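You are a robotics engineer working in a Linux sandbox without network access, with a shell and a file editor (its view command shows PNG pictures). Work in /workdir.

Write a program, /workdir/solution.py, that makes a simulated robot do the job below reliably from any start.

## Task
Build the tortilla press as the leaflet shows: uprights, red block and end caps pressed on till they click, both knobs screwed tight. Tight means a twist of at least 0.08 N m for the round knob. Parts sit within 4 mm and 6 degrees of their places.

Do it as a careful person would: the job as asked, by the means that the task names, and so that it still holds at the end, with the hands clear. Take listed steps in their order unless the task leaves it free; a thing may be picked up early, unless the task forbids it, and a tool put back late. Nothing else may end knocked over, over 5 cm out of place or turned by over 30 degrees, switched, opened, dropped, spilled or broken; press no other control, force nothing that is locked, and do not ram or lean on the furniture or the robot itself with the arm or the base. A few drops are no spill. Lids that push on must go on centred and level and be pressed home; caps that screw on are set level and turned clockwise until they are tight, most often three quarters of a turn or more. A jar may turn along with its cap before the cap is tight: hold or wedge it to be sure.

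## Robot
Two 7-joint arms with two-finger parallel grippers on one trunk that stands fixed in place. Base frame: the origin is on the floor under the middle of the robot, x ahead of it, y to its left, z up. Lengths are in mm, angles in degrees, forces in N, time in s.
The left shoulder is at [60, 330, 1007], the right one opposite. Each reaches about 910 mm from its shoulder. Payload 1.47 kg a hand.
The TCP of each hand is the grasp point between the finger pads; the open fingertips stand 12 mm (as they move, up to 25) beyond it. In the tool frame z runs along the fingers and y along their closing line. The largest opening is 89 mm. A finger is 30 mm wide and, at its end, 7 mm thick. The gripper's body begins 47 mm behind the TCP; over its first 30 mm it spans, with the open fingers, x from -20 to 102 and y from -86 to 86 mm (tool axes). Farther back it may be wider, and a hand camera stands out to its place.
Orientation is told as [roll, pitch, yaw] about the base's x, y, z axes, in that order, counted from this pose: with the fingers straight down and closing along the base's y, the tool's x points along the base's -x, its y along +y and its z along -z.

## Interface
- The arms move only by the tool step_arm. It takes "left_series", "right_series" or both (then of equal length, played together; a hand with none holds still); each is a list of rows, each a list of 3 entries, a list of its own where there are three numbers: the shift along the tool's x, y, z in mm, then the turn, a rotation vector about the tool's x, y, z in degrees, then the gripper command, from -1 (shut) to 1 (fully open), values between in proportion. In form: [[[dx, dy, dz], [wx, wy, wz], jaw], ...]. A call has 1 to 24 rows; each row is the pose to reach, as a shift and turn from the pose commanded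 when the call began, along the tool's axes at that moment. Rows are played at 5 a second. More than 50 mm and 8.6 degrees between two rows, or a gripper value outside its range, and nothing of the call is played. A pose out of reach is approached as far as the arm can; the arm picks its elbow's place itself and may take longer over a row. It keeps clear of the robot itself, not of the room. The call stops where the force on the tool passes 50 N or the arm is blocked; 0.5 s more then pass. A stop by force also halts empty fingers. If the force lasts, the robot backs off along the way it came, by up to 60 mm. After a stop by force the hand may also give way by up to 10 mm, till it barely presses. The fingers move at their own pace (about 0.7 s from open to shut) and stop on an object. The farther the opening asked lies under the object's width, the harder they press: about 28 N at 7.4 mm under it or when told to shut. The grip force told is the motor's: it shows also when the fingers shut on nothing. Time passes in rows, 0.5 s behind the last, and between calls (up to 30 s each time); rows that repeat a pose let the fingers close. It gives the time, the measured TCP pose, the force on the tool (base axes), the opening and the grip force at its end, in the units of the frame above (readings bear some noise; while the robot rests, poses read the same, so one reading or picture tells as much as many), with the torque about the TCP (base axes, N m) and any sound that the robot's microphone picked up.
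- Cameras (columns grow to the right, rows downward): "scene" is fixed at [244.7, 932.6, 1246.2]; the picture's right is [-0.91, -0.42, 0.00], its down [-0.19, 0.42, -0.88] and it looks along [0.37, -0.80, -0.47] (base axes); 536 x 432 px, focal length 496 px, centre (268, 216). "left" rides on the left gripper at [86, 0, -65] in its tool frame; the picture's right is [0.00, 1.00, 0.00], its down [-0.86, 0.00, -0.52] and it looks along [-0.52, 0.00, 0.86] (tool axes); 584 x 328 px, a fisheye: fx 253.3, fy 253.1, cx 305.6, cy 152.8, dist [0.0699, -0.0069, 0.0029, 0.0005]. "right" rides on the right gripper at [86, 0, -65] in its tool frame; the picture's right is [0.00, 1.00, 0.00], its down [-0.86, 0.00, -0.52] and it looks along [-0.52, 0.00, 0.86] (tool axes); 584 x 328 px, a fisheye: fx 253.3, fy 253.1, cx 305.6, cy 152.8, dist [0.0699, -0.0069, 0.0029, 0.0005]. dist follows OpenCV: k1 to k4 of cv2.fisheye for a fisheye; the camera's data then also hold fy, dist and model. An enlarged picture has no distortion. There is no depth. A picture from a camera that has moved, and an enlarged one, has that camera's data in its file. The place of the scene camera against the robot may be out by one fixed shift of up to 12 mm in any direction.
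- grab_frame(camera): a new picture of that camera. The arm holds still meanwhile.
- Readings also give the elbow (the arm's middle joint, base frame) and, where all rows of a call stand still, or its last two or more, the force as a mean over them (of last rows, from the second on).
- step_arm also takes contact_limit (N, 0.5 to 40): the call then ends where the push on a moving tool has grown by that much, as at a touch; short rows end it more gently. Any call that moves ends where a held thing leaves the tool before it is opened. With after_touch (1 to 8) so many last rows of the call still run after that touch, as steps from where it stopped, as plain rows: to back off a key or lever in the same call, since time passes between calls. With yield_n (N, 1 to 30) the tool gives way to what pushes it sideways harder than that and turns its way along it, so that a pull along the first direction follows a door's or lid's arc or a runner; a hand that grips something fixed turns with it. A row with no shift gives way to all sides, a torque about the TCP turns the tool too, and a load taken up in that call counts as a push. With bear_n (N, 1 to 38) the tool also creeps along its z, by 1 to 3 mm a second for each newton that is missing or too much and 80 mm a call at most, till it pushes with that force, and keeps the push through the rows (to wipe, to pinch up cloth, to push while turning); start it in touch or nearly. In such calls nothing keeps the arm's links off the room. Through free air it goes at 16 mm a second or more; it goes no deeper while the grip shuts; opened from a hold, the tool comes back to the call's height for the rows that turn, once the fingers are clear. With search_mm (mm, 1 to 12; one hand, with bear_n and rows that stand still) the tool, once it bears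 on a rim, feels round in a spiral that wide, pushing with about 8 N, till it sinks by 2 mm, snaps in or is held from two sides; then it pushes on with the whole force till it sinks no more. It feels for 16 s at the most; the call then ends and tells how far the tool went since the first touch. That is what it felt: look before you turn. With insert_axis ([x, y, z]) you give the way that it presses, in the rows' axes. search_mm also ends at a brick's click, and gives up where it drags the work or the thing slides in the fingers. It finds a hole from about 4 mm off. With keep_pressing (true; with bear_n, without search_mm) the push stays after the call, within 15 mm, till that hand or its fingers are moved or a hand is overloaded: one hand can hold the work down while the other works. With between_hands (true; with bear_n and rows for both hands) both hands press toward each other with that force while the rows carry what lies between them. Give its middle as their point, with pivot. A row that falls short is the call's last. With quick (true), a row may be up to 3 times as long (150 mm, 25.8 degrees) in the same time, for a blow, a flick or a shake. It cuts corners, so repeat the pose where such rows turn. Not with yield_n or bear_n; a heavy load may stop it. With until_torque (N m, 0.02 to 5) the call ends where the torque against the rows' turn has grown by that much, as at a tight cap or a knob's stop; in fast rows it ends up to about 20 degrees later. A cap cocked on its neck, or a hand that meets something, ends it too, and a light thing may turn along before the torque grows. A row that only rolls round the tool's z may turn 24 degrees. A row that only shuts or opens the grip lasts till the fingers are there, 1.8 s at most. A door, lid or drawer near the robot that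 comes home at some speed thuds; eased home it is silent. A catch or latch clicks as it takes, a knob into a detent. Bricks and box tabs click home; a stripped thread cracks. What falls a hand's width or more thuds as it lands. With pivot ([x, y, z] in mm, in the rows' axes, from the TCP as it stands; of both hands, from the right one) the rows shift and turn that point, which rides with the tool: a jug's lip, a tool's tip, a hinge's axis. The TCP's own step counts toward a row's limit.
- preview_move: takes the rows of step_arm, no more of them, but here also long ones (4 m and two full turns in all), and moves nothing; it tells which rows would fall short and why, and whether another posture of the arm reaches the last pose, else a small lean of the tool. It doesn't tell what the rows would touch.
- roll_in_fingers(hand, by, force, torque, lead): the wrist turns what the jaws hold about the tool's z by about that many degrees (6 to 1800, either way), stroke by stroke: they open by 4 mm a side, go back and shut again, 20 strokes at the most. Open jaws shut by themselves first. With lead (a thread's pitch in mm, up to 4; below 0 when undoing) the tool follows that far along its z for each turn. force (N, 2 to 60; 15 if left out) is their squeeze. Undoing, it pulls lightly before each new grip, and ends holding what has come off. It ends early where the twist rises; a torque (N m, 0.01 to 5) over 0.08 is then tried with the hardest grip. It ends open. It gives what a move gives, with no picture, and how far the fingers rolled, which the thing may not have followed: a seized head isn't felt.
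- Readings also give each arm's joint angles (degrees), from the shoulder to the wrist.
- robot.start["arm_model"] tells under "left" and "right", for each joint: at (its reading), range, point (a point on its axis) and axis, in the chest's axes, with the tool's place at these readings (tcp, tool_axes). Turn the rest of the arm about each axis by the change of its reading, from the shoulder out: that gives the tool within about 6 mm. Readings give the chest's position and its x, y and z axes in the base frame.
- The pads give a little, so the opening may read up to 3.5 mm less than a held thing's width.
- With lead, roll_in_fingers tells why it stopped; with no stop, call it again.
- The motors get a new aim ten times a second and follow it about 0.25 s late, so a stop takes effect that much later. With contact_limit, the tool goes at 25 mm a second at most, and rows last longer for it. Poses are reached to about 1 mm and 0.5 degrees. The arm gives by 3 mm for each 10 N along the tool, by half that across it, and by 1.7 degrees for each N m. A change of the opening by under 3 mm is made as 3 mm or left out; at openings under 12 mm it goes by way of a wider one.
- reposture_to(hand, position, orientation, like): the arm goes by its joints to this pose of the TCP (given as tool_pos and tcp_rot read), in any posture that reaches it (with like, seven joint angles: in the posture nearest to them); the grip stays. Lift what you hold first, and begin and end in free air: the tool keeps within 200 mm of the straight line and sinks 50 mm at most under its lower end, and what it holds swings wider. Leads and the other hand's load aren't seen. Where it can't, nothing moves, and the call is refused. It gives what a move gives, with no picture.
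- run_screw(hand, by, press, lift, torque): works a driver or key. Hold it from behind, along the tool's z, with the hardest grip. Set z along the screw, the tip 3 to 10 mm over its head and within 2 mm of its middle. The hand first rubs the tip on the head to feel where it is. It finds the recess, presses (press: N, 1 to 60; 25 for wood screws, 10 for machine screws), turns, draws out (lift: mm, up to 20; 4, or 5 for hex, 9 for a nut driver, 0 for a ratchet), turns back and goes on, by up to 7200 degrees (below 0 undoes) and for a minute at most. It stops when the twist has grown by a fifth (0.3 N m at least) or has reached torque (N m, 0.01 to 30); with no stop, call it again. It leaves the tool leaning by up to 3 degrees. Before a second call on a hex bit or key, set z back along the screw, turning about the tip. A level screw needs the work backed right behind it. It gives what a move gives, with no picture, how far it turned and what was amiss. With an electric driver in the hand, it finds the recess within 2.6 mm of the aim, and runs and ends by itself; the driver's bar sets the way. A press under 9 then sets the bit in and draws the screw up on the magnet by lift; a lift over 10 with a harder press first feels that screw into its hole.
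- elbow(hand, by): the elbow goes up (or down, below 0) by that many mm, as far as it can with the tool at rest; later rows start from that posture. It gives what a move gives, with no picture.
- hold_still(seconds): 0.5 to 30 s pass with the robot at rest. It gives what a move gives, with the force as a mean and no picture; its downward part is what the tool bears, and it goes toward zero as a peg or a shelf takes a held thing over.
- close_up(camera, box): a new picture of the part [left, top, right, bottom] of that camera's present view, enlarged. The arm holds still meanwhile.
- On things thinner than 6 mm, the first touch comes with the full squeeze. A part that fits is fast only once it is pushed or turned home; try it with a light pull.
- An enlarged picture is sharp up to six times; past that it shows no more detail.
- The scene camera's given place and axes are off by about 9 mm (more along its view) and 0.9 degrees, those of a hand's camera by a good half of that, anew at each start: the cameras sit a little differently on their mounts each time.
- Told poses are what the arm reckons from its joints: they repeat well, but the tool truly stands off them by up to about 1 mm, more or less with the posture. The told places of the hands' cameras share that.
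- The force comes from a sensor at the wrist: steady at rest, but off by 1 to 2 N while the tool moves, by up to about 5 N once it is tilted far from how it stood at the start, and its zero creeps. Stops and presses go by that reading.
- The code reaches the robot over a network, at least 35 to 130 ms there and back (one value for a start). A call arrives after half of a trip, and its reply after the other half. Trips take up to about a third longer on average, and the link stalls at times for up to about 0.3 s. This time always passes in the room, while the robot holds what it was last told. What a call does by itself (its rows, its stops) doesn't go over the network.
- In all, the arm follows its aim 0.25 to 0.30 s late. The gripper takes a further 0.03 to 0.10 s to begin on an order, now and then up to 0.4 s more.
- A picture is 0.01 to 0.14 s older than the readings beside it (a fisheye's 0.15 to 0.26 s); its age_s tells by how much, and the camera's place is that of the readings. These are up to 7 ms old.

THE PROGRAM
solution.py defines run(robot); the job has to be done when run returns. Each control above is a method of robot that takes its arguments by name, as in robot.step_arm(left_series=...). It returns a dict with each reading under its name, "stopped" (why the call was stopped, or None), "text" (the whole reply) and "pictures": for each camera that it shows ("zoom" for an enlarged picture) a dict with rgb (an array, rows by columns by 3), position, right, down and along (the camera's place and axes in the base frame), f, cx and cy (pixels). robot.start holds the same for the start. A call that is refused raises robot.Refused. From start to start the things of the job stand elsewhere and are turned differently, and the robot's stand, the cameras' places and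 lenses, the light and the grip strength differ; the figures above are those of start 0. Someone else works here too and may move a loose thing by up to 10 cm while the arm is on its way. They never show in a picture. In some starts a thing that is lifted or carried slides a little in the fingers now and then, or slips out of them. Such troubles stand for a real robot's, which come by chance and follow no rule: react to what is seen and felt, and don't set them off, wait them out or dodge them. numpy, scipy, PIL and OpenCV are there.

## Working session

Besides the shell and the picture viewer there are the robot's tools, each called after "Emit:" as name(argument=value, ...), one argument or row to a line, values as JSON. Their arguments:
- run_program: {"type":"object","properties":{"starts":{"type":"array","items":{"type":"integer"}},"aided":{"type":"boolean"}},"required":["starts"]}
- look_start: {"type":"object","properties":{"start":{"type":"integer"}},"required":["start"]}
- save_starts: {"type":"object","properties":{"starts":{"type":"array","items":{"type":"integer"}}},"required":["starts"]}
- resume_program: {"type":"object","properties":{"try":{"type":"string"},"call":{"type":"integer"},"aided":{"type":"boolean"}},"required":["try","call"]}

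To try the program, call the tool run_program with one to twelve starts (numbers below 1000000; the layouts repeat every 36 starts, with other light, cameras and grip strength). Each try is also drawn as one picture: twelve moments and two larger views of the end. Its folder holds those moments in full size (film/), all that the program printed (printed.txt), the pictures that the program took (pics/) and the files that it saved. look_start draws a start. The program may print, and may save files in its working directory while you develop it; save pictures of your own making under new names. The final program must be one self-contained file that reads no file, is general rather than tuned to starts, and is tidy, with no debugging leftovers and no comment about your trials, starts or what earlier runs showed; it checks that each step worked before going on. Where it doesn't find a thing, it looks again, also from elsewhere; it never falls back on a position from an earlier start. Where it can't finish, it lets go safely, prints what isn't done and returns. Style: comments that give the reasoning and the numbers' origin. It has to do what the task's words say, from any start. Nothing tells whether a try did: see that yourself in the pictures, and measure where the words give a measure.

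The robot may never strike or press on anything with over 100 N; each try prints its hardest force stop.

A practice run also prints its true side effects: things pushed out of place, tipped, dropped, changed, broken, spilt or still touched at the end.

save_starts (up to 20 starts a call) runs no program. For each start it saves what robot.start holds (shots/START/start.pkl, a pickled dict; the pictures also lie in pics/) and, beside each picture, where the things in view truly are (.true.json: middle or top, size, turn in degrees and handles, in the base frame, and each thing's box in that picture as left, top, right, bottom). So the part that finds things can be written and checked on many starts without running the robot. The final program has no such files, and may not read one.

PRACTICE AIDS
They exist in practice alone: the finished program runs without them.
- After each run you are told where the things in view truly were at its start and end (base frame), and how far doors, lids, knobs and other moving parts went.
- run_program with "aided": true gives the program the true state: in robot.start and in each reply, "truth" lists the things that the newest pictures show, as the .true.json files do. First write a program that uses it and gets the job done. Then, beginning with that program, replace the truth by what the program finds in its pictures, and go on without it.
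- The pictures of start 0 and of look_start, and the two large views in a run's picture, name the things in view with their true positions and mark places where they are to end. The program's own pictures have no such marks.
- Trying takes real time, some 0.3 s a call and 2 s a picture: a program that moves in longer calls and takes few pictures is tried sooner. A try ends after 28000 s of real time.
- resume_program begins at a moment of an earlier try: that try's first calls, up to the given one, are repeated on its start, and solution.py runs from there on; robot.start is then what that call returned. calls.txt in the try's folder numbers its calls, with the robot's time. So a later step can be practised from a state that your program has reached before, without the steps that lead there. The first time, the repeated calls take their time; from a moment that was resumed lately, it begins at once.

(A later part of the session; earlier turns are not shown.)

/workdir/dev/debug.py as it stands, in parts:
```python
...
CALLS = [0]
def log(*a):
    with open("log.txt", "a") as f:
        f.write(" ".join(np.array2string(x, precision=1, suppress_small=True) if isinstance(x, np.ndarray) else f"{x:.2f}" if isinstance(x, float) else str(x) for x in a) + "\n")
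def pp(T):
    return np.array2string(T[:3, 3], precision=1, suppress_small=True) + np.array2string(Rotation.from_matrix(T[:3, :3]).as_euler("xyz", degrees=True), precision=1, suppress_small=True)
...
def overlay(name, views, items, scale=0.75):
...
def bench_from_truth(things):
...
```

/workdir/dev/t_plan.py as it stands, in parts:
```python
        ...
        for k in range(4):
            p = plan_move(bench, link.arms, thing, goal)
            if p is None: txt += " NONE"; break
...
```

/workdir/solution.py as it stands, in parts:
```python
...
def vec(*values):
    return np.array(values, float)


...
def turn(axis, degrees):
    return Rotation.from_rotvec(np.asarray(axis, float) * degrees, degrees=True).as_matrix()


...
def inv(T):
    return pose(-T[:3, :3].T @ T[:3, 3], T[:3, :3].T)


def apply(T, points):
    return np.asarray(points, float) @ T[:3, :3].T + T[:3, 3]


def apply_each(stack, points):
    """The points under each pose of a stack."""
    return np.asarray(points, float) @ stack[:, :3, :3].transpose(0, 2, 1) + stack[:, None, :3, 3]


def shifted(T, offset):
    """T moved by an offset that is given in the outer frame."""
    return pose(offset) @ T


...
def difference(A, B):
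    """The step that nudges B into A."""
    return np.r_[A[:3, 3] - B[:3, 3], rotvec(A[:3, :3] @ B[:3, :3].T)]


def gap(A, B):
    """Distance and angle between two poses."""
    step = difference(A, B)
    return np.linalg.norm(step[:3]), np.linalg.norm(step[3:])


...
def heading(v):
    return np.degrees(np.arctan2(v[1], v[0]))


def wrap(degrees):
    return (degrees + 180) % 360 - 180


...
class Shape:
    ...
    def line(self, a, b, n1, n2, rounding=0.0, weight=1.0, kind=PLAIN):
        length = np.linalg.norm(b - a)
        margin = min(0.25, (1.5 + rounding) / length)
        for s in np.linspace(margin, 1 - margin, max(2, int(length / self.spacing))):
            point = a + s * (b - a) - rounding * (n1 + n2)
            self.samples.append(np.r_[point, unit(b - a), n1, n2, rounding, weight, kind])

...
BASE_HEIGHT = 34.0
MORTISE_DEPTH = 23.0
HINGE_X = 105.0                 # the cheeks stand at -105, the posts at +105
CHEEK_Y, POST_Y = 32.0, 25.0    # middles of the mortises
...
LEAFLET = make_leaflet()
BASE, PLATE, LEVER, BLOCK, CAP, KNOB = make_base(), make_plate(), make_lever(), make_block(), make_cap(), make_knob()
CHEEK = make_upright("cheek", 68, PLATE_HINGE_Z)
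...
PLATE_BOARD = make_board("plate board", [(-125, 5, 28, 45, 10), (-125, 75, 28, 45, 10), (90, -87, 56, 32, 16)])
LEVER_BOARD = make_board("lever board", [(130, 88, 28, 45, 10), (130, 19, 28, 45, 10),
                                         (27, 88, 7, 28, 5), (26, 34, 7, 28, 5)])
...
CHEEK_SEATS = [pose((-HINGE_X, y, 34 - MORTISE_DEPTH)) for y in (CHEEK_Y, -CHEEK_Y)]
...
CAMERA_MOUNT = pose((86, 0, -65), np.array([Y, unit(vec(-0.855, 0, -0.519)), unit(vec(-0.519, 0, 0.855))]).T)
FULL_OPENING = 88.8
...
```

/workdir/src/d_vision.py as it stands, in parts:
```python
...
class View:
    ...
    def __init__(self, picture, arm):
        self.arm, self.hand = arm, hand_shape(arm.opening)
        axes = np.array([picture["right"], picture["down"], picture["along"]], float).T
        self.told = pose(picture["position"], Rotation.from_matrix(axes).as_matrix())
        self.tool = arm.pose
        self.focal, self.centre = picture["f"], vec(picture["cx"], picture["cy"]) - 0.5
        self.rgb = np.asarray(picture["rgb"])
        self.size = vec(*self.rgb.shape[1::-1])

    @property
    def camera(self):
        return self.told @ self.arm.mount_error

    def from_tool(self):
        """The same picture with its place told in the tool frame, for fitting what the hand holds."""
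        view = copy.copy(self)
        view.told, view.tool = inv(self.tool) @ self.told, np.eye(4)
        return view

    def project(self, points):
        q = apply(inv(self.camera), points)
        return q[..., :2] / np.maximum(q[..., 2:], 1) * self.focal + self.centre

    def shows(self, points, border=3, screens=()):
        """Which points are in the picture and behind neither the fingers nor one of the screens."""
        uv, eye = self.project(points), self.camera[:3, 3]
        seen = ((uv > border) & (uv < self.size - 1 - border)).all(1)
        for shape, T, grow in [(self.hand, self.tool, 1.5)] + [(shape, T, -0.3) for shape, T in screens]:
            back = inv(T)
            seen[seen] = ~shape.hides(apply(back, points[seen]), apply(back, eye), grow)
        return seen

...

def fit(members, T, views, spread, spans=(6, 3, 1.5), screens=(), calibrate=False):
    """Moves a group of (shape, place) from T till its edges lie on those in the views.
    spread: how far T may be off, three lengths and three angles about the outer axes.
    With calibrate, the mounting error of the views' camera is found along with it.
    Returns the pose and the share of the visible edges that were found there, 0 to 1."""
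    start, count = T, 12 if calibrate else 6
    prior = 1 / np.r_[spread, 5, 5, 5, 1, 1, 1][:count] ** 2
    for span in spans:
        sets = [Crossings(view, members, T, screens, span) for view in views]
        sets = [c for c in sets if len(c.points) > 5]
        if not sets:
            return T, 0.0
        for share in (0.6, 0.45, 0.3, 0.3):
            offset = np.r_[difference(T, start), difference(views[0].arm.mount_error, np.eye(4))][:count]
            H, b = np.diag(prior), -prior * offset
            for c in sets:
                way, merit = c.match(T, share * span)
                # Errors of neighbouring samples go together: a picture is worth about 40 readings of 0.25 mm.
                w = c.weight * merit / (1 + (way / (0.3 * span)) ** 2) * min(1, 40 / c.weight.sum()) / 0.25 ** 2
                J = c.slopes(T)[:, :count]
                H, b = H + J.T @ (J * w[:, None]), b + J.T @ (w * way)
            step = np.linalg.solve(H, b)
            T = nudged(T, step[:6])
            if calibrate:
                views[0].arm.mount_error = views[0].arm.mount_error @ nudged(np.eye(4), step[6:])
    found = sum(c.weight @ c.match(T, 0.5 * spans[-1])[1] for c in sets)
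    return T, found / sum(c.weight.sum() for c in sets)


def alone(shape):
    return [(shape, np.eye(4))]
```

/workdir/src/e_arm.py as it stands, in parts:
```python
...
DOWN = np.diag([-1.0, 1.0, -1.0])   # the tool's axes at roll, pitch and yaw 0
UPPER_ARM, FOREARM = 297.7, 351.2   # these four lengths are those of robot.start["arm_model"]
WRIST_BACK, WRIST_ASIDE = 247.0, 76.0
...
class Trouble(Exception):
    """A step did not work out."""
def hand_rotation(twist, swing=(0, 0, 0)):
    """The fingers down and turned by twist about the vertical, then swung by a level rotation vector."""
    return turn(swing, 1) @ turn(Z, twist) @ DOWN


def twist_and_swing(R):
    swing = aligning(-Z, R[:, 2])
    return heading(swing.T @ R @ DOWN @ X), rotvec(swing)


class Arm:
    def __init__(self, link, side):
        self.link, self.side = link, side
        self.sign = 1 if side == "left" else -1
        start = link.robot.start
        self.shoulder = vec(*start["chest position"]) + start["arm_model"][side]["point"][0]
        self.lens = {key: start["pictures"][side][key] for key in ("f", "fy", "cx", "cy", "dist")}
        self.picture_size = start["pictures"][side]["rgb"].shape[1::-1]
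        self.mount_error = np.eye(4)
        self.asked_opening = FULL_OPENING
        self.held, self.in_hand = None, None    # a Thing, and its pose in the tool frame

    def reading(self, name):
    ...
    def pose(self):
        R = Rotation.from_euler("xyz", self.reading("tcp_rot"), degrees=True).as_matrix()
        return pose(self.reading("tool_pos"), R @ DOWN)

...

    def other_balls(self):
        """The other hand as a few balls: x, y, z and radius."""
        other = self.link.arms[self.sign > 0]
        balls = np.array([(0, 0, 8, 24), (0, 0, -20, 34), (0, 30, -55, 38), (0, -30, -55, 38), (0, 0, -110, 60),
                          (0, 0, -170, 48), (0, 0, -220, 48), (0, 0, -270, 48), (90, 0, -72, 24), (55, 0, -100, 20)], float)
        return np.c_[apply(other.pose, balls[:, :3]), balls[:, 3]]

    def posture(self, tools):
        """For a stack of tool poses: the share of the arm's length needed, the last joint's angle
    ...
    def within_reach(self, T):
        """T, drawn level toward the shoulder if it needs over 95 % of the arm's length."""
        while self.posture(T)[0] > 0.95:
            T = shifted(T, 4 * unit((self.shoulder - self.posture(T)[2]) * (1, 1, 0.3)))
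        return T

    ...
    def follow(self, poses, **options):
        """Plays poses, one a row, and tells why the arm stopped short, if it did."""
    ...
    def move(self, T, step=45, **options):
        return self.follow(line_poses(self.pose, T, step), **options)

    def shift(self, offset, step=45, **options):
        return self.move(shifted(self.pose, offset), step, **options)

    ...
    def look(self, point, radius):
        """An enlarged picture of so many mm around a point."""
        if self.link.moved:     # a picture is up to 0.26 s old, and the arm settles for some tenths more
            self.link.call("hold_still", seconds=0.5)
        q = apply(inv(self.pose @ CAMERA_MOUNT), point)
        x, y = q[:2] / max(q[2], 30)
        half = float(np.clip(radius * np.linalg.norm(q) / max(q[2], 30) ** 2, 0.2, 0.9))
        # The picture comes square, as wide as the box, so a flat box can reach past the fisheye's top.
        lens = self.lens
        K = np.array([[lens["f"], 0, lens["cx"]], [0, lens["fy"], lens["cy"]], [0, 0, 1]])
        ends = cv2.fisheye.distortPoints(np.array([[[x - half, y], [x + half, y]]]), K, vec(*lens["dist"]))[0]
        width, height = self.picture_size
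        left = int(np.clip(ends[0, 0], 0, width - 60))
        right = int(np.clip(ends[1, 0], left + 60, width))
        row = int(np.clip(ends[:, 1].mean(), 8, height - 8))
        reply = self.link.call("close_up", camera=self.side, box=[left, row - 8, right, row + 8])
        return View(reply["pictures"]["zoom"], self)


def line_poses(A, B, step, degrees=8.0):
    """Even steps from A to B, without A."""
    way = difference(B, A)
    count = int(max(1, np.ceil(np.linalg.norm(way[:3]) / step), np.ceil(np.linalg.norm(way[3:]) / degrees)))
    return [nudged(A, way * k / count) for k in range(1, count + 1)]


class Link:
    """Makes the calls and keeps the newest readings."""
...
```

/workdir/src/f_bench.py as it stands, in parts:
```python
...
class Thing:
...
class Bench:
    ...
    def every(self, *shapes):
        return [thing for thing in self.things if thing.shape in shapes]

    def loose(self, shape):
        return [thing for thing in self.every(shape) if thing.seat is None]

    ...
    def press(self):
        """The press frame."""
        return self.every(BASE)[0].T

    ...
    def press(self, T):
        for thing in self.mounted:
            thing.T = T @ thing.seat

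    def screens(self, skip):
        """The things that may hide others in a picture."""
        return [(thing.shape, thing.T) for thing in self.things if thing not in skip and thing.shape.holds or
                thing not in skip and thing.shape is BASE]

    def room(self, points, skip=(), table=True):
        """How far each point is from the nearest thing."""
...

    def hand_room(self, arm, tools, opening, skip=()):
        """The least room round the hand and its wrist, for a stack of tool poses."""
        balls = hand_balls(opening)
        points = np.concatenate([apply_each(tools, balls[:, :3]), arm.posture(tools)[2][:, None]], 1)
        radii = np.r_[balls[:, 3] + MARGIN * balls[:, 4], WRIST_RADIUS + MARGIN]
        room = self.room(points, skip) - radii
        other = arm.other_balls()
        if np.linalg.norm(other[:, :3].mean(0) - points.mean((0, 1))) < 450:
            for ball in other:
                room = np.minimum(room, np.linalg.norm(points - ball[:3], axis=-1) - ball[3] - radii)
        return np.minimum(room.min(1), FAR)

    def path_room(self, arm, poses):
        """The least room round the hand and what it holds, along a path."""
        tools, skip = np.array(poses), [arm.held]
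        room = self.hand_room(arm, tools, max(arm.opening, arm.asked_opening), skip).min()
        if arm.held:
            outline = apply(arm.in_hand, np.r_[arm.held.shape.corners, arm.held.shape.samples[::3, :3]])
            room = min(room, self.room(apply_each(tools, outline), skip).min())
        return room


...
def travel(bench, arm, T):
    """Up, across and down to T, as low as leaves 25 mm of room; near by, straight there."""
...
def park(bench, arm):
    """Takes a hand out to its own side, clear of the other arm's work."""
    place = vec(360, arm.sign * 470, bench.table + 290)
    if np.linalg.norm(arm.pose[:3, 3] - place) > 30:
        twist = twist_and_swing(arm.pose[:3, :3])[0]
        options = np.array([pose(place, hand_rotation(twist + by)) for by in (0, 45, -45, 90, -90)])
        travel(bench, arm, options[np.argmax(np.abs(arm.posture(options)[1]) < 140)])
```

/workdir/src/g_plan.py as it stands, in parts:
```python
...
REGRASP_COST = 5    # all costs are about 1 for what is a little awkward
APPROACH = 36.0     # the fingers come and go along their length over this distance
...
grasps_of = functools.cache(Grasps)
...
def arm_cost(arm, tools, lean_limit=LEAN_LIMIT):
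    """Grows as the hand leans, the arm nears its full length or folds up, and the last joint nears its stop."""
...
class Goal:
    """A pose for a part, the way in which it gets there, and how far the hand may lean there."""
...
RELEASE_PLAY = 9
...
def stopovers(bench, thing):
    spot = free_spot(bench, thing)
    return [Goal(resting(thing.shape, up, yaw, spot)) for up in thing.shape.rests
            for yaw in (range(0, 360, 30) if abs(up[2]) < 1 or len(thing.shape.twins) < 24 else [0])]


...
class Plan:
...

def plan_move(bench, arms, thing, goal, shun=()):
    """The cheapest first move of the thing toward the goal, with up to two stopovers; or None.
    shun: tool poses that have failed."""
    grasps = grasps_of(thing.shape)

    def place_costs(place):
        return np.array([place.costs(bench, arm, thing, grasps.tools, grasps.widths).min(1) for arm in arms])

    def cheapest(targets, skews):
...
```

```bash
cd /workdir; python3 - <<'E'
p='src/d_vision.py'; s=open(p).read()
s=s.replace('''        self.tool = arm.pose
''','''        self.tool = arm.pose
        self.carried = [(arm.held.shape, self.tool @ arm.in_hand, 1.0)] if arm.held else []
''')
s=s.replace("view.told, view.tool = inv(self.tool) @ self.told, np.eye(4)","view.told, view.tool, view.carried = inv(self.tool) @ self.told, np.eye(4), []")
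s=s.replace("in [(self.hand, self.tool, 1.5)] + [","in [(self.hand, self.tool, 1.5)] + self.carried + [")
open(p,'w').write(s)
p='src/f_bench.py'; s=open(p).read()
s=s.replace('''        return [(thing.shape, thing.T) for thing in self.things if thing not in skip and thing.shape.holds or
                thing not in skip and thing.shape is BASE]''','''        return [(thing.shape, thing.T) for thing in self.things if thing not in skip]''')
open(p,'w').write(s)
E
cat > src/i_hands.py <<'E'


# ----------------------------------------------------------------------------
# Measuring, picking up and putting down
# ----------------------------------------------------------------------------
class Hands:
    def __init__(self, link, bench):
        self.link, self.bench, self.arms = link, bench, link.arms

    def other(self, arm):
        return self.arms[arm.sign > 0]

    def go(self, arm, T):
        """Travels to T, with the other hand out of the way unless it is at work."""
        other = self.other(arm)
        near = min(np.linalg.norm((other.pose - P)[:2, 3]) for P in (T, arm.pose, (T + arm.pose) / 2))
        if near < 420 and not other.held and not other.busy:
            park(self.bench, other)
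        travel(self.bench, arm, T)

    def viewpoint(self, arm, point, distance, bearing=None, slant=25):
        """A tool pose from which the camera sees a point from that far, slant degrees off the vertical,
        and if it can, from the given bearing. Returns its cost too."""
        options = []
        for twist, tilt in itertools.product(range(0, 360, 15), (0, 15, 30)):
            # The camera sees from 5 to 45 degrees off the fingers' line; beyond that the hand must tilt.
            R = turn(Z, twist) @ turn(Y, -tilt) @ DOWN
            eye = point + distance * turn(Z, twist) @ turn(Y, -np.clip(slant, tilt + 5, tilt + 42)) @ Z
            cost = abs(np.clip(slant, tilt + 5, tilt + 42) - slant) / 8 + gap(pose(rotation=R), arm.pose)[1] / 180
            if bearing is not None:
                cost += (wrap(twist + 180 - bearing) / 30) ** 2
            options.append((cost, pose(eye - R @ CAMERA_MOUNT[:3, 3], R)))
        tools = np.array([T for _, T in options])
        costs = vec(*(cost for cost, _ in options)) + arm_cost(arm, tools)
        costs[self.bench.hand_room(arm, tools, FULL_OPENING) < 15] = np.inf
        return costs.min(), tools[costs.argmin()]

    def look_from(self, arm, point, radius, distance, bearing=None, slant=25):
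        cost, T = self.viewpoint(arm, point, distance, bearing, slant)
        if not np.isfinite(cost):
            raise Trouble(f"the {arm.side} camera cannot get a view")
        arm.asked_opening = FULL_OPENING
        self.go(arm, T)
        return arm.look(point, radius)

    def calibrate(self, arm):
        """Finds how the camera truly sits on the hand, from views of the base with the hand turned and tilted."""
        middle = self.bench.press[:3, 3]
        toward = heading(arm.shoulder - middle)
        views = [self.look_from(arm, middle, 175, distance, toward + arm.sign * bearing, slant)
                 for distance, bearing, slant in ((330, -45, 12), (270, -40, 62), (300, 45, 30), (300, 140, 12))]
        base = self.bench.every(BASE)
        self.bench.press, score = fit(alone(BASE), self.bench.press, views, (20, 20, 10, 0.1, 0.1, 5), (14, 7, 3, 1.5, 1.5),
                                      self.bench.screens(base), calibrate=True)
        log("calibrate", arm.side, pp(self.bench.press), score, np.round(difference(arm.mount_error, np.eye(4)), 2).tolist())  # DEBUG
        overlay("cal " + arm.side, views, [(BASE, self.bench.press)], 0.6)  # DEBUG
        if score < 0.4:
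            raise Trouble(f"the {arm.side} camera's pictures of the base do not agree")

    def fit_press(self, views, spread=(2, 2, 1, 0.2, 0.2, 0.7), spans=(4, 2, 1.2)):
        """Measures where the press stands, as this camera sees it from here."""
        mounted = self.bench.mounted
        members = [(thing.shape, thing.seat) for thing in mounted]
        level = pose(self.bench.press[:3, 3], turn(Z, heading(self.bench.press[:3, 0])))
        T, score = fit(members, level, views, spread, spans, self.bench.screens(mounted + [view.arm.held for view in views]))
        log("  press", difference(T, self.bench.press), score)  # DEBUG
        if score > 0.25:
            self.bench.press = T
        return score

    def fit_thing(self, thing, views, spread=(6, 6, 3, 6, 6, 8), spans=(7, 3.5, 1.5)):
        T, score = fit(alone(thing.shape), thing.T, views, spread, spans, self.bench.screens([thing]))
        log("  fit", thing.shape.name, difference(T, thing.T), score)  # DEBUG
        overlay("fit " + thing.shape.name, views, [(thing.shape, T)])  # DEBUG
        return T, score

    def fit_held(self, arm, views):
        """Measures how the part sits in the fingers. It can slide between the pads and turn about their line."""
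        views = [view.from_tool() for view in views]
        T, score = fit(alone(arm.held.shape), arm.in_hand, views, (3, 1, 3, 0.7, 5, 0.7), (5, 2.5, 1.2))
        log("  held", difference(T, arm.in_hand), score)  # DEBUG
        overlay("held " + arm.held.shape.name, views, [(arm.held.shape, T)])  # DEBUG
        arm.in_hand = T
        return score

    def pick(self, plan):
        arm, thing = plan.arm, plan.thing
        back = pose((0, 0, -APPROACH))
        size = thing.shape.radius + 20
        # Two looks on the way in, a good 30 degrees apart, fix its place to some tenths of a mm.
        ready = thing.T @ plan.tool @ back
        arm.asked_opening = FULL_OPENING
        aside = [arm.within_reach(shifted(ready @ pose((x, 0, -20)), 65 * Z)) for x in (-60, -30, 0)]
        self.go(arm, aside[np.argmax(np.minimum(self.bench.hand_room(arm, np.array(aside), FULL_OPENING), 20))])
        views = [arm.look(thing.middle, size)]
        arm.asked_opening = plan.opening
        travel(self.bench, arm, ready)
        views.append(arm.look(thing.middle, size))
        T, score = self.fit_thing(thing, views)
        if score < 0.4:
            raise Trouble(f"the {thing.shape.name} is not where it was")
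        thing.T = T
        tool = T @ plan.tool
        arm.follow(line_poses(arm.pose, tool @ pose((0, 0, -14)), 12))
        if arm.move(tool, 3, contact_limit=7):
            log("  touched at", difference(arm.pose, tool), arm.force)  # DEBUG
            if gap(arm.pose, tool)[0] > 4:
                arm.move(tool @ back)
                raise Trouble(f"the fingers met something on the way to the {thing.shape.name}")
            arm.shift(1.5 * Z)
        there = arm.pose
        arm.grip(0)
        log("  grip", arm.opening, plan.width, difference(there, tool))  # DEBUG
        if not -4.5 < arm.opening - plan.width < 2:
            arm.grip(plan.opening)
            arm.move(tool @ back)
            raise Trouble(f"the fingers did not close on the {thing.shape.name}")
        # The pads centre and square the part; along them it stays where it lay.
        miss = (inv(tool) @ there)[:3, 3] * (1, 0, 1)
        arm.held, arm.in_hand, arm.width = thing, shifted(plan.in_hand, -miss), arm.opening
        arm.follow(line_poses(arm.pose, shifted(arm.pose, 12 * Z), 6) + [shifted(arm.pose, 40 * Z)])
        self.check_hold(arm)

    def check_hold(self, arm):
        if abs(arm.opening - arm.width) > 3:
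            name, arm.held = arm.held.shape.name, None
            raise Trouble(f"the {name} slipped out of the fingers")

    def let_go(self, arm, play=RELEASE_PLAY):
        thing = arm.held
        thing.T, arm.held = arm.pose @ arm.in_hand, None
        arm.grip(arm.width + play + 1.5)
        arm.move(arm.pose @ pose((0, 0, -APPROACH)), 12)

    def best_twin(self, arm, goal):
        """Of the poses in which the held part looks the same at its goal, the one that suits the hand."""
        twins = np.array(arm.held.shape.twins)
        slack = Goal(goal.T, goal.way_in, goal.lean_limit + 15, goal.arms)
        costs = slack.costs(self.bench, arm, arm.held, (twins @ inv(arm.in_hand))[None], [arm.width])[0]
        tools = goal.T @ twins @ inv(arm.in_hand)
        turning = [gap(T, arm.pose)[1] / 200 for T in tools]
        return twins[np.argmin(np.minimum(costs, 50 + np.minimum(arm_cost(arm, tools), 50)) + turning)]

    def put_down(self, arm, goal):
        T = goal.T @ self.best_twin(arm, goal)
        self.go(arm, shifted(T @ inv(arm.in_hand), 25 * Z))
        self.check_hold(arm)
        self.fit_held(arm, [arm.look(apply(arm.pose @ arm.in_hand, arm.held.shape.middle), arm.held.shape.radius + 10)])
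        tool = T @ inv(arm.in_hand)
        arm.move(shifted(tool, 5 * Z), 10)
        arm.move(shifted(tool, -4 * Z), 0.7, contact_limit=2.5)
        log("  put down", difference(arm.pose, tool), arm.force)  # DEBUG
        thing = arm.held
        self.let_go(arm)
        thing.T = T

    def take(self, shape, goal):
        """Gets a part of this shape into a hand, so that it can go to the goal. Returns the arm."""
        thing = None
        for _ in range(4):
            plan = plan_move(self.bench, self.arms, [thing] if thing else self.bench.loose(shape), goal)
            if plan is None:
                raise Trouble(f"no hand can take the {shape.name}")
            log("plan", shape.name, plan.arm.side, plan.cost, pp(plan.thing.T @ plan.tool), plan.opening, plan.goal is goal or pp(plan.goal.T))  # DEBUG
            self.pick(plan)
            if plan.goal is goal:
                return plan.arm
            self.put_down(plan.arm, plan.goal)
            thing = plan.thing
        raise Trouble(f"the {shape.name} will not lie as needed")

    def line_up(self, arm, seat, goal, back, spot, radius):
        """Brings the held part to back (a shift in the press frame) off its seat, and measures part and press
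        there in the same pictures, so that the errors of camera and arm cancel. Returns the tool's pose at the seat."""
        seat = seat @ self.best_twin(arm, goal)

        def tool(offset):
            return self.bench.press @ pose(offset) @ seat @ inv(arm.in_hand)

        views = []
        for offset in (back + 45 * Z, back):
            self.go(arm, arm.within_reach(tool(offset)) if not views else tool(offset))
            self.check_hold(arm)
            views.append(arm.look(apply(self.bench.press, spot + offset / 3), radius))
            self.fit_held(arm, views[-1:])
            self.fit_press(views)
        overlay("line up", views, [(t.shape, t.T) for t in self.bench.mounted])  # DEBUG
        return tool(np.zeros(3))
E
python3 - <<'E'
p='/workdir/src/e_arm.py'; s=open(p).read()
s=s.replace('''        self.held, self.in_hand = None, None    # a Thing, and its pose in the tool frame
''','''        self.held, self.in_hand, self.width = None, None, 0.0   # a Thing, its pose in the tool frame, the opening
        self.busy = False
''')
open(p,'w').write(s)
p='/workdir/src/g_plan.py'; s=open(p).read()
i=s.index("def plan_move(")
s=s[:i]+'''def plan_move(bench, arms, things, goal, shun=()):
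    """The cheapest first move of one of the things toward the goal, with up to two stopovers; or None.
    shun: tool poses that have failed."""
    grasps = grasps_of(things[0].shape)
    picks = functools.cache(functools.partial(pick_options, bench))

    def place_costs(place, thing):
        return np.array([place.costs(bench, arm, thing, grasps.tools, grasps.widths).min(1) for arm in arms])

    def cheapest(things, targets, skews):
        plans = []
        for thing, (a, arm), skew in itertools.product(things, enumerate(arms), skews):
            cost, tools, openings, holds = picks(arm, thing, skew)
            for failed in shun:     # a trace over 2.9 is a turn of under 18 degrees
                cost = cost + 6 * (np.einsum("nij,ij->n", tools[:, :3, :3], failed[:3, :3]) > 2.9)
            for place, costs, rest in targets:
                k = np.argmin(cost + costs[a])
                plans.append(Plan(cost[k] + costs[a, k] + rest, arm, thing, tools[k], openings[k], holds[k], grasps.widths[k], place))
        return min(plans, key=lambda plan: plan.cost)

    direct = (goal, place_costs(goal, None), 0)
    plan = cheapest(things, [direct], [(0, 0)])
    if plan.cost > REGRASP_COST + 4:
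        thing = min(things, key=lambda thing: (min(picks(arm, thing, (0, 0))[0].min() for arm in arms), thing.middle[0]))
        places = stopovers(bench, thing)
        costs = np.array([place_costs(place, thing) for place in places])
        rest = (costs + direct[1] + grasps.costs).min((1, 2)) + REGRASP_COST
        hops = np.array([(costs + c + grasps.costs).min((1, 2)) for c in costs]) + REGRASP_COST
        targets = [direct, *zip(places, costs, np.minimum(rest, (hops + rest).min(1)))]
        plan = min(plan, cheapest([thing], targets, [(0, 0)]), key=lambda plan: plan.cost)
        if not np.isfinite(plan.cost) or arm_cost(plan.arm, plan.thing.T @ plan.tool) > 4:
            skews = list(itertools.product((0, -12, 12, -24, 24), (0, -10, 10)))
            plan = min(plan, cheapest([thing], targets, skews), key=lambda plan: plan.cost)
    return plan if np.isfinite(plan.cost) else None
'''
open(p,'w').write(s)
E
sed -i 's/plan_move(bench, link.arms, thing, goal)/plan_move(bench, link.arms, [thing], goal)/' dev/t_plan.py
cat > src/j_base.py <<'E'


# ----------------------------------------------------------------------------
# Setting the base straight
# ----------------------------------------------------------------------------
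# Turned so, the cheeks are on the side of the left board and the posts on that of the right one,
# where they lie, and pins and caps go in just as they lie on their board, along the robot's x.
WORK_HEADING = -90
BASE_RIM = np.array([(x, y, -BASE_HEIGHT + 6) for x in np.linspace(-140, 140, 15) for y in np.linspace(-85, 85, 9)
                     if abs(x) == 140 or abs(y) == 85])


def base_room(bench, poses):
    points = apply_each(np.array(poses), BASE_RIM)
    return bench.room(points, bench.every(BASE), table=False).min(1)


def work_place(bench):
    """Where the base is best built on: as near as the boards show the table to reach, but no nearer than
    520 mm, where a leaning hand would crowd the trunk; between the shoulders; and clear of everything."""
    nearest = min(board.T[0, 3] for board in bench.every(PLATE_BOARD, LEVER_BOARD)) - 80
    spots = np.array([(nearest + x, y, bench.press[2, 3]) for x in range(0, 130, 10) for y in range(-160, 161, 10)])
    poses = [pose(spot, turn(Z, WORK_HEADING)) for spot in spots]
    leaflets = [np.maximum(leaflet.T[0, 3] - spots[:, 0], 0) for leaflet in bench.every(LEAFLET)]
    cost = np.abs(spots[:, 0] - 530) / 40 + np.abs(spots[:, 1] + 20) / 60 + np.maximum(45 - base_room(bench, poses), 0) / 6
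    cost += sum(np.maximum(190 - distance, 0) / 20 for distance in leaflets)
    return poses[np.argmin(cost)]


def base_path(bench, goal):
    """Poses that slide the base to the goal. It turns where it has most room: here, there, or on a spot between."""
    start = bench.press
    yaw, by = heading(start[:3, 0]), wrap(heading(goal[:3, 0]) - heading(start[:3, 0]))
    middle, options = (start[:3, 3] + goal[:3, 3]) / 2, []
    vias = [middle + (x, y, 0) for x in range(-30, 61, 30) for y in range(-90, 91, 30)] + [middle, start[:3, 3], goal[:3, 3]]
    for via, turning, (first, second) in itertools.product(vias, (by, by - 360 * np.sign(by)), ((0, 1), (0.5, 0.5))):
        stops = [(start[:3, 3], 0), (via, first), (via, second), (goal[:3, 3], 1)]
        poses = []
        for (a, s), (b, t) in itertools.pairwise(stops):
            count = int(np.ceil(max(np.linalg.norm(b - a) / 10, abs(turning) * (t - s) / 4)))
            poses += [pose(a + k * (b - a), turn(Z, yaw + turning * (s + k * (t - s)))) for k in np.arange(1, count + 1) / max(count, 1)]
        # Dragged by one end it strays by up to 15 mm.
        options.append((len(poses) + 0.3 * np.maximum(25 - base_room(bench, poses), 0).sum(), poses))
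    return min(options, key=lambda option: option[0])[1]


def slide_base(hands):
    """Drags the base by the web between two mortises, stroke by stroke, looking after each."""
    bench = hands.bench
    goal = work_place(bench)
    log("work place", pp(goal))  # DEBUG
    for _ in range(7):
        distance, turning = gap(bench.press, goal)
        if distance < 20 and turning < 7:
            return
        path = np.array([bench.press] + base_path(bench, goal))
        options = []
        for arm, (x, y), twist, tilt in itertools.product(hands.arms, ((-HINGE_X, CHEEK_Y), (HINGE_X, POST_Y)), (0, 180), (0,)):
            grip = pose((x, 0, 7), hand_rotation(twist))
            costs = arm_cost(arm, path @ grip)
            costs[1:][np.abs(np.diff(arm.posture(path @ grip)[1])) > 90] = np.inf
            costs[bench.hand_room(arm, path @ grip, 2 * y - 14, bench.every(BASE)) < 5] = np.inf
            count = min(np.isfinite(np.cumsum(costs)).sum(), 32)
            if count > 1:
                options.append((costs[:count].mean() - count, arm, grip, 2 * y - 18.8, count))
        if not options:
            raise Trouble("no hand can take hold of the base")
        _, arm, grip, web, count = min(options, key=lambda option: option[0])
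        # The fingers are 13 mm thick in an 18.8 mm mortise: 2.5 mm off the web they have play both ways.
        arm.asked_opening = web + 5
        hands.go(arm, shifted(bench.press @ grip, 45 * Z))
        hands.fit_press([arm.look(apply(bench.press, grip[:3, 3] * (1, 0, 0)), 80)], (4, 4, 1, 0.2, 0.2, 2), (6, 3, 1.5))
        arm.move(shifted(bench.press @ grip, 24 * Z), 12)
        if arm.move(bench.press @ grip, 3, contact_limit=8):
            arm.shift(45 * Z)
            continue
        arm.grip(0)
        stopped = arm.follow(list(path[1:count] @ grip))
        log("drag", arm.side, count, len(path), stopped, arm.opening, arm.force)  # DEBUG
        arm.grip(web + 5)
        bench.press = pose(np.r_[(arm.pose @ inv(grip))[:2, 3], bench.press[2, 3]], turn(Z, heading((arm.pose @ inv(grip))[:3, 0])))
        arm.shift(45 * Z, 8)
        view = hands.look_from(arm, bench.press[:3, 3], 190, 330)
        if hands.fit_press([view], (20, 20, 1, 0.2, 0.2, 8), (24, 12, 5, 2)) < 0.4:
            raise Trouble("the base is not where it was dragged to")
        overlay("base", [view], [(BASE, bench.press)])  # DEBUG
    raise Trouble("the base could not be set straight")
E
cat >> dev/debug.py <<'E'
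def checkpoint(link, bench, name):
    ids = {id(v): k for k, v in globals().items() if isinstance(v, Shape)}
    state = dict(table=bench.table, things=[(ids[id(t.shape)], t.T.tolist(), None if t.seat is None else t.seat.tolist()) for t in bench.things],
                 arms=[(a.mount_error.tolist(), a.asked_opening, bench.things.index(a.held) if a.held else None, None if a.in_hand is None else a.in_hand.tolist(), a.width) for a in link.arms], calls=CALLS[0])
    import json
    json.dump(state, open(f"cp_{CALLS[0]:04d}_{name.replace(' ', '_')}.json", "w"))
    log("== checkpoint", CALLS[0], name, "t =", link.last["t"])
RESUME = None
def start_up(robot):
    """link and bench, from the truth or from an embedded checkpoint"""
    if RESUME is None:
        link = Link(robot); return link, None
    state, extra = RESUME
    robot.start.setdefault("pictures", {})
    for side in ("left", "right"): robot.start["pictures"][side] = dict(extra["lens"], rgb=np.zeros((328, 584, 3)))
    robot.start["arm_model"] = extra["arm_model"]
    link = Link(robot); bench = Bench(); bench.table = state["table"]; CALLS[0] = state["calls"]
    for name, T, seat in state["things"]:
        t = Thing(globals()[name], np.array(T)); t.seat = None if seat is None else np.array(seat); bench.things.append(t)
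    for a, (m, o, h, ih, w) in zip(link.arms, state["arms"]):
        a.mount_error, a.asked_opening, a.width = np.array(m), o, w
        a.held, a.in_hand = (None if h is None else bench.things[h]), (None if ih is None else np.array(ih))
    return link, bench
def all_truth(robot, link):
    """truth of everything, after moving both hands to see the whole table"""
    seen = {}
    def add(ts):
        for t in ts or []: seen[(t["name"], tuple(t["centre"]))] = t
    add(robot.start.get("truth"))
    return list(seen.values())
E
cat > dev/build.py <<'E'
"""build.py [final | extra files... [checkpoint.json]]: concatenates src/*.py into solution.py"""
import sys, glob, json
args = sys.argv[1:]
text = "".join(open(f).read() for f in sorted(glob.glob('/workdir/src/*.py')))
if args[:1] == ['final']:
    text = "".join(l for l in text.splitlines(True) if not l.rstrip().endswith('# DEBUG'))
else:
    text += open('/workdir/dev/debug.py').read() + "".join("\n\n" + open(f).read() for f in args if f.endswith('.py'))
    for f in args:
        if f.endswith('.json'):
            extra = dict(lens=dict(f=253.3, fy=253.1, cx=305.6, cy=152.8, dist=[0.0699, -0.0069, 0.0029, 0.0005]),
                         arm_model=dict(left=dict(point=[[60.0, 330.0, 0.0]]), right=dict(point=[[60.0, -330.0, 0.0]])))
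            text += f"\nRESUME = ({json.load(open(f))!r}, {extra!r})\n"
open('/workdir/solution.py', 'w').write(text)
compile(text, 'solution.py', 'exec')
print(len(text.splitlines()), 'lines')
E
cat > dev/x2.py <<'E'
def run(robot):
  try:
    link, bench = start_up(robot)
    if bench is None:
        bench = bench_from_truth(all_truth(robot, link)); hands = Hands(link, bench)
        for arm in link.arms: hands.calibrate(arm)
        checkpoint(link, bench, "calibrated")
        slide_base(hands)
        checkpoint(link, bench, "base")
    hands = Hands(link, bench)
    seat = CHEEK_SEATS[0]
    goal = Goal(bench.press @ pose((0, 0, 12)) @ seat, lean_limit=55)
    arm = hands.take(CHEEK, goal)
    checkpoint(link, bench, "taken")
    tool = hands.line_up(arm, seat, goal, (MORTISE_DEPTH + 8) * Z, seat[:3, 3] * (1, 1, 0), 60)
    checkpoint(link, bench, "lined")
    for h in (27, 24.5, 22, 20, 18, 16, 14, 12, 10, 8):
        st = arm.move(shifted(tool, h * Z), 1, contact_limit=12); log(h, st, difference(arm.pose, tool), arm.force)
        if st: break
  except Exception: log(traceback.format_exc())
E
python3 dev/build.py dev/x2.py; python3 dev/truth.py 3 | wc -c
```

```text
1410 lines
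371
```

Emit:
run_program(
  starts=[3],
  aided=true,
)

```text
start 3: the program ran to its end; ended at 34 s after 17 calls; force stops 0; side effects: none; picture: runs/010_start3/film.png
truly, at the start (base frame, mm): press base middle [578.0, 80.0, 757.0], turned -6.0 degrees; press plate middle [610.0, 499.0, 769.0], turned 35.0 degrees; press lever middle [510.0, -434.0, 766.0], turned 142.0 degrees; long pin middle [599.0, -197.0, 760.0], turned -90.0 degrees; short pin middle [592.0, -251.0, 760.0], turned -90.0 degrees; short cheek middle [414.0, 483.0, 756.0], turned -4.0 degrees; short cheek middle [411.0, 355.0, 757.0], turned -4.0 degrees; tall post middle [738.0, -310.0, 759.0], turned -61.0 degrees; tall post middle [654.0, -132.0, 749.0], turned -78.0 degrees; pressure block middle [670.0, 294.0, 769.0], turned -2.0 degrees; red end cap middle [474.0, -197.0, 760.0], turned -90.0 degrees; red end cap middle [474.0, -251.0, 760.0], turned -90.0 degrees; round knob middle [635.0, 346.0, 766.0], turned 12.0 degrees; round knob middle [470.0, 322.0, 766.0], turned 114.0 degrees; press plate board middle [583.0, 385.0, 750.0], turned -92.0 degrees; cork rest middle [670.0, 294.0, 758.0], turned -92.0 degrees
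truly, at the end (base frame, mm): press base middle [578.0, 80.0, 757.0], turned -6.0 degrees; press plate middle [610.0, 499.0, 769.0], turned 35.0 degrees; press lever middle [510.0, -434.0, 766.0], turned 142.0 degrees; long pin middle [599.0, -197.0, 760.0], turned -90.0 degrees; short pin middle [592.0, -251.0, 760.0], turned -90.0 degrees; short cheek middle [414.0, 483.0, 756.0], turned -4.0 degrees; short cheek middle [411.0, 355.0, 757.0], turned -4.0 degrees; tall post middle [738.0, -310.0, 759.0], turned -61.0 degrees; tall post middle [654.0, -132.0, 749.0], turned -78.0 degrees; pressure block middle [670.0, 294.0, 769.0], turned -2.0 degrees; red end cap middle [474.0, -197.0, 760.0], turned -90.0 degrees; red end cap middle [474.0, -251.0, 760.0], turned -90.0 degrees; round knob middle [635.0, 346.0, 766.0], turned 12.0 degrees; round knob middle [470.0, 322.0, 766.0], turned 114.0 degrees; cork rest middle [670.0, 294.0, 758.0], turned -92.0 degrees; press plate board middle [583.0, 385.0, 750.0], turned -92.0 degrees
```

```bash
cd /workdir; r=runs/010_start3; cat $r/log.txt; cut -c1-260 $r/calls_log.txt | tail -8; ls $r
```

```text
calibrate left [577.3  79.1 773.6][ 0.  -0.1 -6. ] 0.90 [-1.45, -1.71, -14.89, -0.19, 0.07, -0.05]
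Traceback (most recent call last):
  File "solution.py", line 1396, in run
    for arm in link.arms: hands.calibrate(arm)
                          ~~~~~~~~~~~~~~~^^^^^
  File "solution.py", line 1075, in calibrate
    views = [self.look_from(arm, middle, 175, distance, toward + arm.sign * bearing, slant)
             ~~~~~~~~~~~~~~^^^^^^^^^^^^^^^^^^^^^^^^^^^^^^^^^^^^^^^^^^^^^^^^^^^^^^^^^^^^^^^^
  File "solution.py", line 1066, in look_from
    raise Trouble(f"the {arm.side} camera cannot get a view")
<run_path>.Trouble: the right camera cannot get a view

#10 t=18.9 close_up {'camera': 'left', 'box': [155, 147, 452, 163]}
#11 t=24.0 step_arm {'left_series': 22} l p=[529.8, 130.9, 969.0] r=[7.8, 11.5, 139.7] F=[0.9, 0.7, 0.3] M=[-0.09, 0.15, -0.04] o=88.8 g=0.0 q=[-62, 31, 91, 116, -25, 57, -2]
#12 t=28.0 step_arm {'left_series': 17} l p=[515.6, 62.8, 968.6] r=[-0.2, 0.2, 15.1] F=[0.0, 0.5, 0.3] M=[-0.07, 0.0, 0.0] o=88.8 g=0.2 q=[-35, 49, 91, 99, -49, 84, -102]
#13 t=29.0 hold_still {'seconds': 0.5}
#14 t=29.0 close_up {'camera': 'left', 'box': [170, 140, 442, 156]}
#15 t=32.4 step_arm {'left_series': 13} l p=[571.3, 103.3, 1002.6] r=[0.0, -0.1, 105.0] F=[0.5, 0.4, 0.1] M=[-0.04, 0.07, 0.0] o=88.8 g=0.1 q=[-30, 36, 74, 88, -35, 82, -29]
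#16 t=33.5 hold_still {'seconds': 0.5}
#17 t=33.5 close_up {'camera': 'left', 'box': [158, 66, 451, 82]}
calls.txt
calls_log.txt
film
film.png
log.txt
ov_017_cal_left.jpg
pics
printed.txt
solution.py
views.txt
```

View /workdir/runs/010_start3/ov_017_cal_left.jpg

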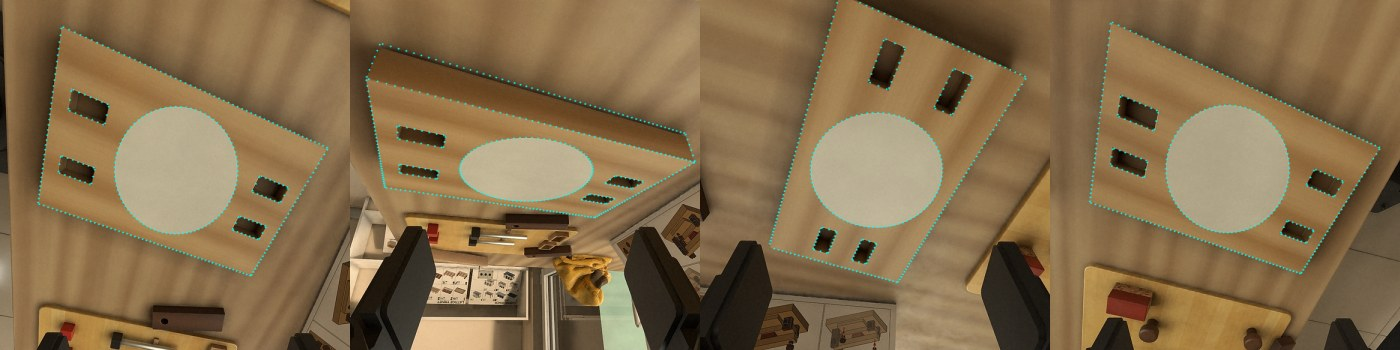

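```bash
cd /workdir; r=runs/010_start3; ls $r/pics; cat $r/pics/00[1-4]_zoom.json; cut -c1-200 $r/calls_log.txt | head -10
```

```text
000_left.json
000_left.png
000_right.json
000_right.png
000_scene.json
000_scene.png
008_zoom.json
008_zoom.png
013_zoom.json
013_zoom.png
019_zoom.json
019_zoom.png
022_zoom.json
022_zoom.png
#1 t=5.0 step_arm {'right_series': 22} r p=[411.0, -256.6, 1030.4] r=[-0.1, 0.1, -153.7] F=[-0.1, -0.6, 0.2] M=[0.09, -0.01, 0.0] o=88.8 g=0.0 q=[7, -23, 4, 129, 2, 74, -16]
#2 t=10.0 step_arm {'right_series': 22} r p=[359.9, -469.1, 1030.5] r=[-0.1, -0.1, 44.8] F=[0.5, -0.3, 0.5] M=[0.04, 0.06, -0.01] o=88.8 g=0.1 q=[-35, -30, 8, 134, 4, 76, 106]
#3 t=13.0 step_arm {'left_series': 12} l p=[582.8, 63.3, 1043.5] r=[-0.1, 0.3, -74.9] F=[0.5, 0.7, 0.7] M=[-0.1, 0.07, 0.0] o=88.8 g=0.2 q=[-112, -36, 117, 73, 31, 89, 114]
#4 t=13.8 step_arm {'left_series': 1} l p=[582.1, 62.3, 1031.9] r=[0.2, -0.2, -75.3] F=[0.2, 0.2, 0.4] M=[-0.02, 0.03, 0.01] o=88.8 g=0.0 q=[-111, -35, 118, 76, 30, 86, 114]
#5 t=14.8 hold_still {'seconds': 0.5}
#6 t=14.8 close_up {'camera': 'left', 'box': [169, 64, 441, 80]}
#7 t=16.5 step_arm {'left_series': 5} l p=[542.7, 205.3, 1030.2] r=[-0.1, -29.9, -74.9] F=[0.1, -0.4, 0.2] M=[-0.01, 0.06, -0.01] o=88.8 g=0.1 q=[-99, 16, 109, 118, 15, 55, 107]
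#8 t=17.9 step_arm {'left_series': 4} l p=[545.7, 208.0, 888.8] r=[-0.2, -30.1, -74.8] F=[1.0, 1.0, 0.4] M=[-0.14, 0.16, -0.09] o=88.8 g=0.2 q=[-65, 19, 73, 130, 17, 35, 97]
#9 t=18.9 hold_still {'seconds': 0.5}
#10 t=18.9 close_up {'camera': 'left', 'box': [155, 147, 452, 163]}cat: 'runs/010_start3/pics/00[1-4]_zoom.json': No such file or directory
```

```bash
cd /workdir; python3 - <<'E'
p='src/f_bench.py'; s=open(p).read()
s=s.replace('''    def hand_room(self, arm, tools, opening, skip=()):
        """The least room round the hand and its wrist, for a stack of tool poses."""''','''    def hand_room(self, arm, tools, opening, skip=(), now=False):
        """The least room round the hand and its wrist, for a stack of tool poses.
        The other hand counts if it is at work, or if the move is to be made now."""''')
s=s.replace('''        other = arm.other_balls()
        if np.linalg.norm(other[:, :3].mean(0) - points.mean((0, 1))) < 450:
            for ball in other:
''','''        if now or arm.other.busy:
            for ball in arm.other.balls():
''')
s=s.replace("max(arm.opening, arm.asked_opening), skip).min()","max(arm.opening, arm.asked_opening), skip, now=True).min()")
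s=s.replace('''        twist = twist_and_swing(arm.pose[:3, :3])[0]
        options = np.array([pose(place, hand_rotation(twist + by)) for by in (0, 45, -45, 90, -90)])
        travel(bench, arm, options[np.argmax(np.abs(arm.posture(options)[1]) < 140)])
''','''        options = np.array([pose(place, hand_rotation(twist)) for twist in range(0, 360, 10)])
        travel(bench, arm, options[np.argmin(np.abs(arm.posture(options)[1] - np.clip(arm.roll, -110, 110)))])
''')
open(p,'w').write(s)
p='src/e_arm.py'; s=open(p).read()
s=s.replace('''    def other_balls(self):
        """The other hand as a few balls: x, y, z and radius."""
        other = self.link.arms[self.sign > 0]
''','''    @property
    def other(self):
        return self.link.arms[self.sign > 0]

    def balls(self):
        """The hand, roughly, for the other hand to keep clear of: x, y, z and radius."""
''').replace("np.c_[apply(other.pose, balls[:, :3])","np.c_[apply(self.pose, balls[:, :3])")
s=s.replace("q = apply(inv(self.pose @ CAMERA_MOUNT), point)","q = apply(inv(self.pose @ CAMERA_MOUNT @ self.mount_error), point)")
open(p,'w').write(s)
p='src/i_hands.py'; s=open(p).read()
s=s.replace('''    def other(self, arm):
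        return self.arms[arm.sign > 0]

''','').replace("other = self.other(arm)","other = arm.other")
s=s.replace("(20, 20, 10, 0.1, 0.1, 5), (14, 7, 3, 1.5, 1.5)","(20, 20, 10, 0.1, 0.1, 5), (20, 10, 5, 2.5, 1.5)")
open(p,'w').write(s)
p='src/d_vision.py'; s=open(p).read()
s=s.replace("np.r_[spread, 5, 5, 5, 1, 1, 1]","np.r_[spread, 5, 5, 12, 1, 1, 1]")
open(p,'w').write(s)
E
python3 dev/build.py dev/x2.py
```

```text
1409 lines
```

Emit:
run_program(
  starts=[3],
  aided=true,
)

```text
start 3: the program ran to its end; ended at 91 s after 48 calls; force stops 0; side effects: none; picture: runs/011_start3/film.png
truly, at the start (base frame, mm): press base middle [578.0, 80.0, 757.0], turned -6.0 degrees; press plate middle [610.0, 499.0, 769.0], turned 35.0 degrees; press lever middle [510.0, -434.0, 766.0], turned 142.0 degrees; long pin middle [599.0, -197.0, 760.0], turned -90.0 degrees; short pin middle [592.0, -251.0, 760.0], turned -90.0 degrees; short cheek middle [414.0, 483.0, 756.0], turned -4.0 degrees; short cheek middle [411.0, 355.0, 757.0], turned -4.0 degrees; tall post middle [738.0, -310.0, 759.0], turned -61.0 degrees; tall post middle [654.0, -132.0, 749.0], turned -78.0 degrees; pressure block middle [670.0, 294.0, 769.0], turned -2.0 degrees; red end cap middle [474.0, -197.0, 760.0], turned -90.0 degrees; red end cap middle [474.0, -251.0, 760.0], turned -90.0 degrees; round knob middle [635.0, 346.0, 766.0], turned 12.0 degrees; round knob middle [470.0, 322.0, 766.0], turned 114.0 degrees; press plate board middle [583.0, 385.0, 750.0], turned -92.0 degrees; cork rest middle [670.0, 294.0, 758.0], turned -92.0 degrees
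truly, at the end (base frame, mm): press base middle [544.0, 71.0, 757.0], turned -84.0 degrees; press plate middle [610.0, 499.0, 769.0], turned 35.0 degrees; press lever middle [510.0, -434.0, 766.0], turned 142.0 degrees; long pin middle [599.0, -197.0, 760.0], turned -90.0 degrees; short pin middle [592.0, -251.0, 760.0], turned -90.0 degrees; short cheek middle [414.0, 483.0, 756.0], turned -4.0 degrees; short cheek middle [411.0, 355.0, 757.0], turned -4.0 degrees; tall post middle [738.0, -310.0, 759.0], turned -61.0 degrees; tall post middle [654.0, -132.0, 749.0], turned -78.0 degrees; pressure block middle [670.0, 294.0, 769.0], turned -2.0 degrees; red end cap middle [474.0, -197.0, 760.0], turned -90.0 degrees; red end cap middle [474.0, -251.0, 760.0], turned -90.0 degrees; round knob middle [635.0, 346.0, 766.0], turned 12.0 degrees; round knob middle [470.0, 322.0, 766.0], turned 114.0 degrees; cork rest middle [670.0, 294.0, 758.0], turned -92.0 degrees; press lever board middle [590.0, -285.0, 750.0], turned -90.0 degrees
```

```bash
cd /workdir; r=$(ls -d runs/* | tail -1); cat $r/log.txt; ls $r
```

```text
calibrate left [577.3  79.2 774.7][-0.  -0.  -5.8] 0.90 [-1.7, -0.73, -15.69, -0.14, 0.15, -0.19]
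calibrate right [578.1  79.7 775.1][ 0.1  0.  -5.7] 0.87 [-0.35, 3.46, 0.33, -0.38, 0.33, -0.32]
== checkpoint 33 calibrated t = 62.10
work place [533.   70.  775.1][  0.   0. -90.]
  press [-0.9 -0.2 -0.9 -0.1 -0.1 -0.1] 0.95
drag left 23 23 None 48.80 [ 3.   0.9 -2.4]
  press [ 1.8  0.3 -0.3 -0.  -0.   1.9] 0.29
Traceback (most recent call last):
  File "solution.py", line 1397, in run
    slide_base(hands)
    ~~~~~~~~~~^^^^^^^
  File "solution.py", line 1297, in slide_base
    raise Trouble("the base is not where it was dragged to")
<run_path>.Trouble: the base is not where it was dragged to

calls.txt
calls_log.txt
cp_0033_calibrated.json
film
film.png
log.txt
ov_016_cal_left.jpg
ov_033_cal_right.jpg
pics
printed.txt
solution.py
views.txt
```

```bash
cd /workdir; python3 - <<'E'
p='src/j_base.py'; s=open(p).read()
i=s.index("        bench.press = pose(np.r_[(arm.pose"); j=s.index("        overlay(\"base\"")
s=s[:i]+'''        # The gripped end went with the hand, but the base lags by some degrees about it.
        end = pose(np.r_[arm.pose[:2, 3], bench.press[2, 3]], turn(Z, heading((arm.pose @ inv(grip))[:3, 0])))
        guesses = [end @ pose(rotation=turn(Z, lag)) @ pose(grip[:3, 3] * (-1, 0, 0)) for lag in range(-15, 16, 3)]
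        bench.press = guesses[5]
        arm.shift(45 * Z, 8)
        view = hands.look_from(arm, bench.press[:3, 3], 190, 330)
        screens = bench.screens(bench.every(BASE))
        bench.press, score = max((fit(alone(BASE), T, [view], (8, 8, 1, 0.2, 0.2, 4), (10, 5, 2), screens) for T in guesses),
                                 key=lambda result: result[1])
        log("base at", pp(bench.press), score)  # DEBUG
        if score < 0.5:
            raise Trouble("the base is not where it was dragged to")
'''+s[j:]
open(p,'w').write(s)
E
python3 dev/build.py dev/x2.py runs/011_start3/cp_0033_calibrated.json; df -h /workdir | tail -1
```

```text
1418 lines
/dev/vda        252G  1.5G   80G   2% /
```

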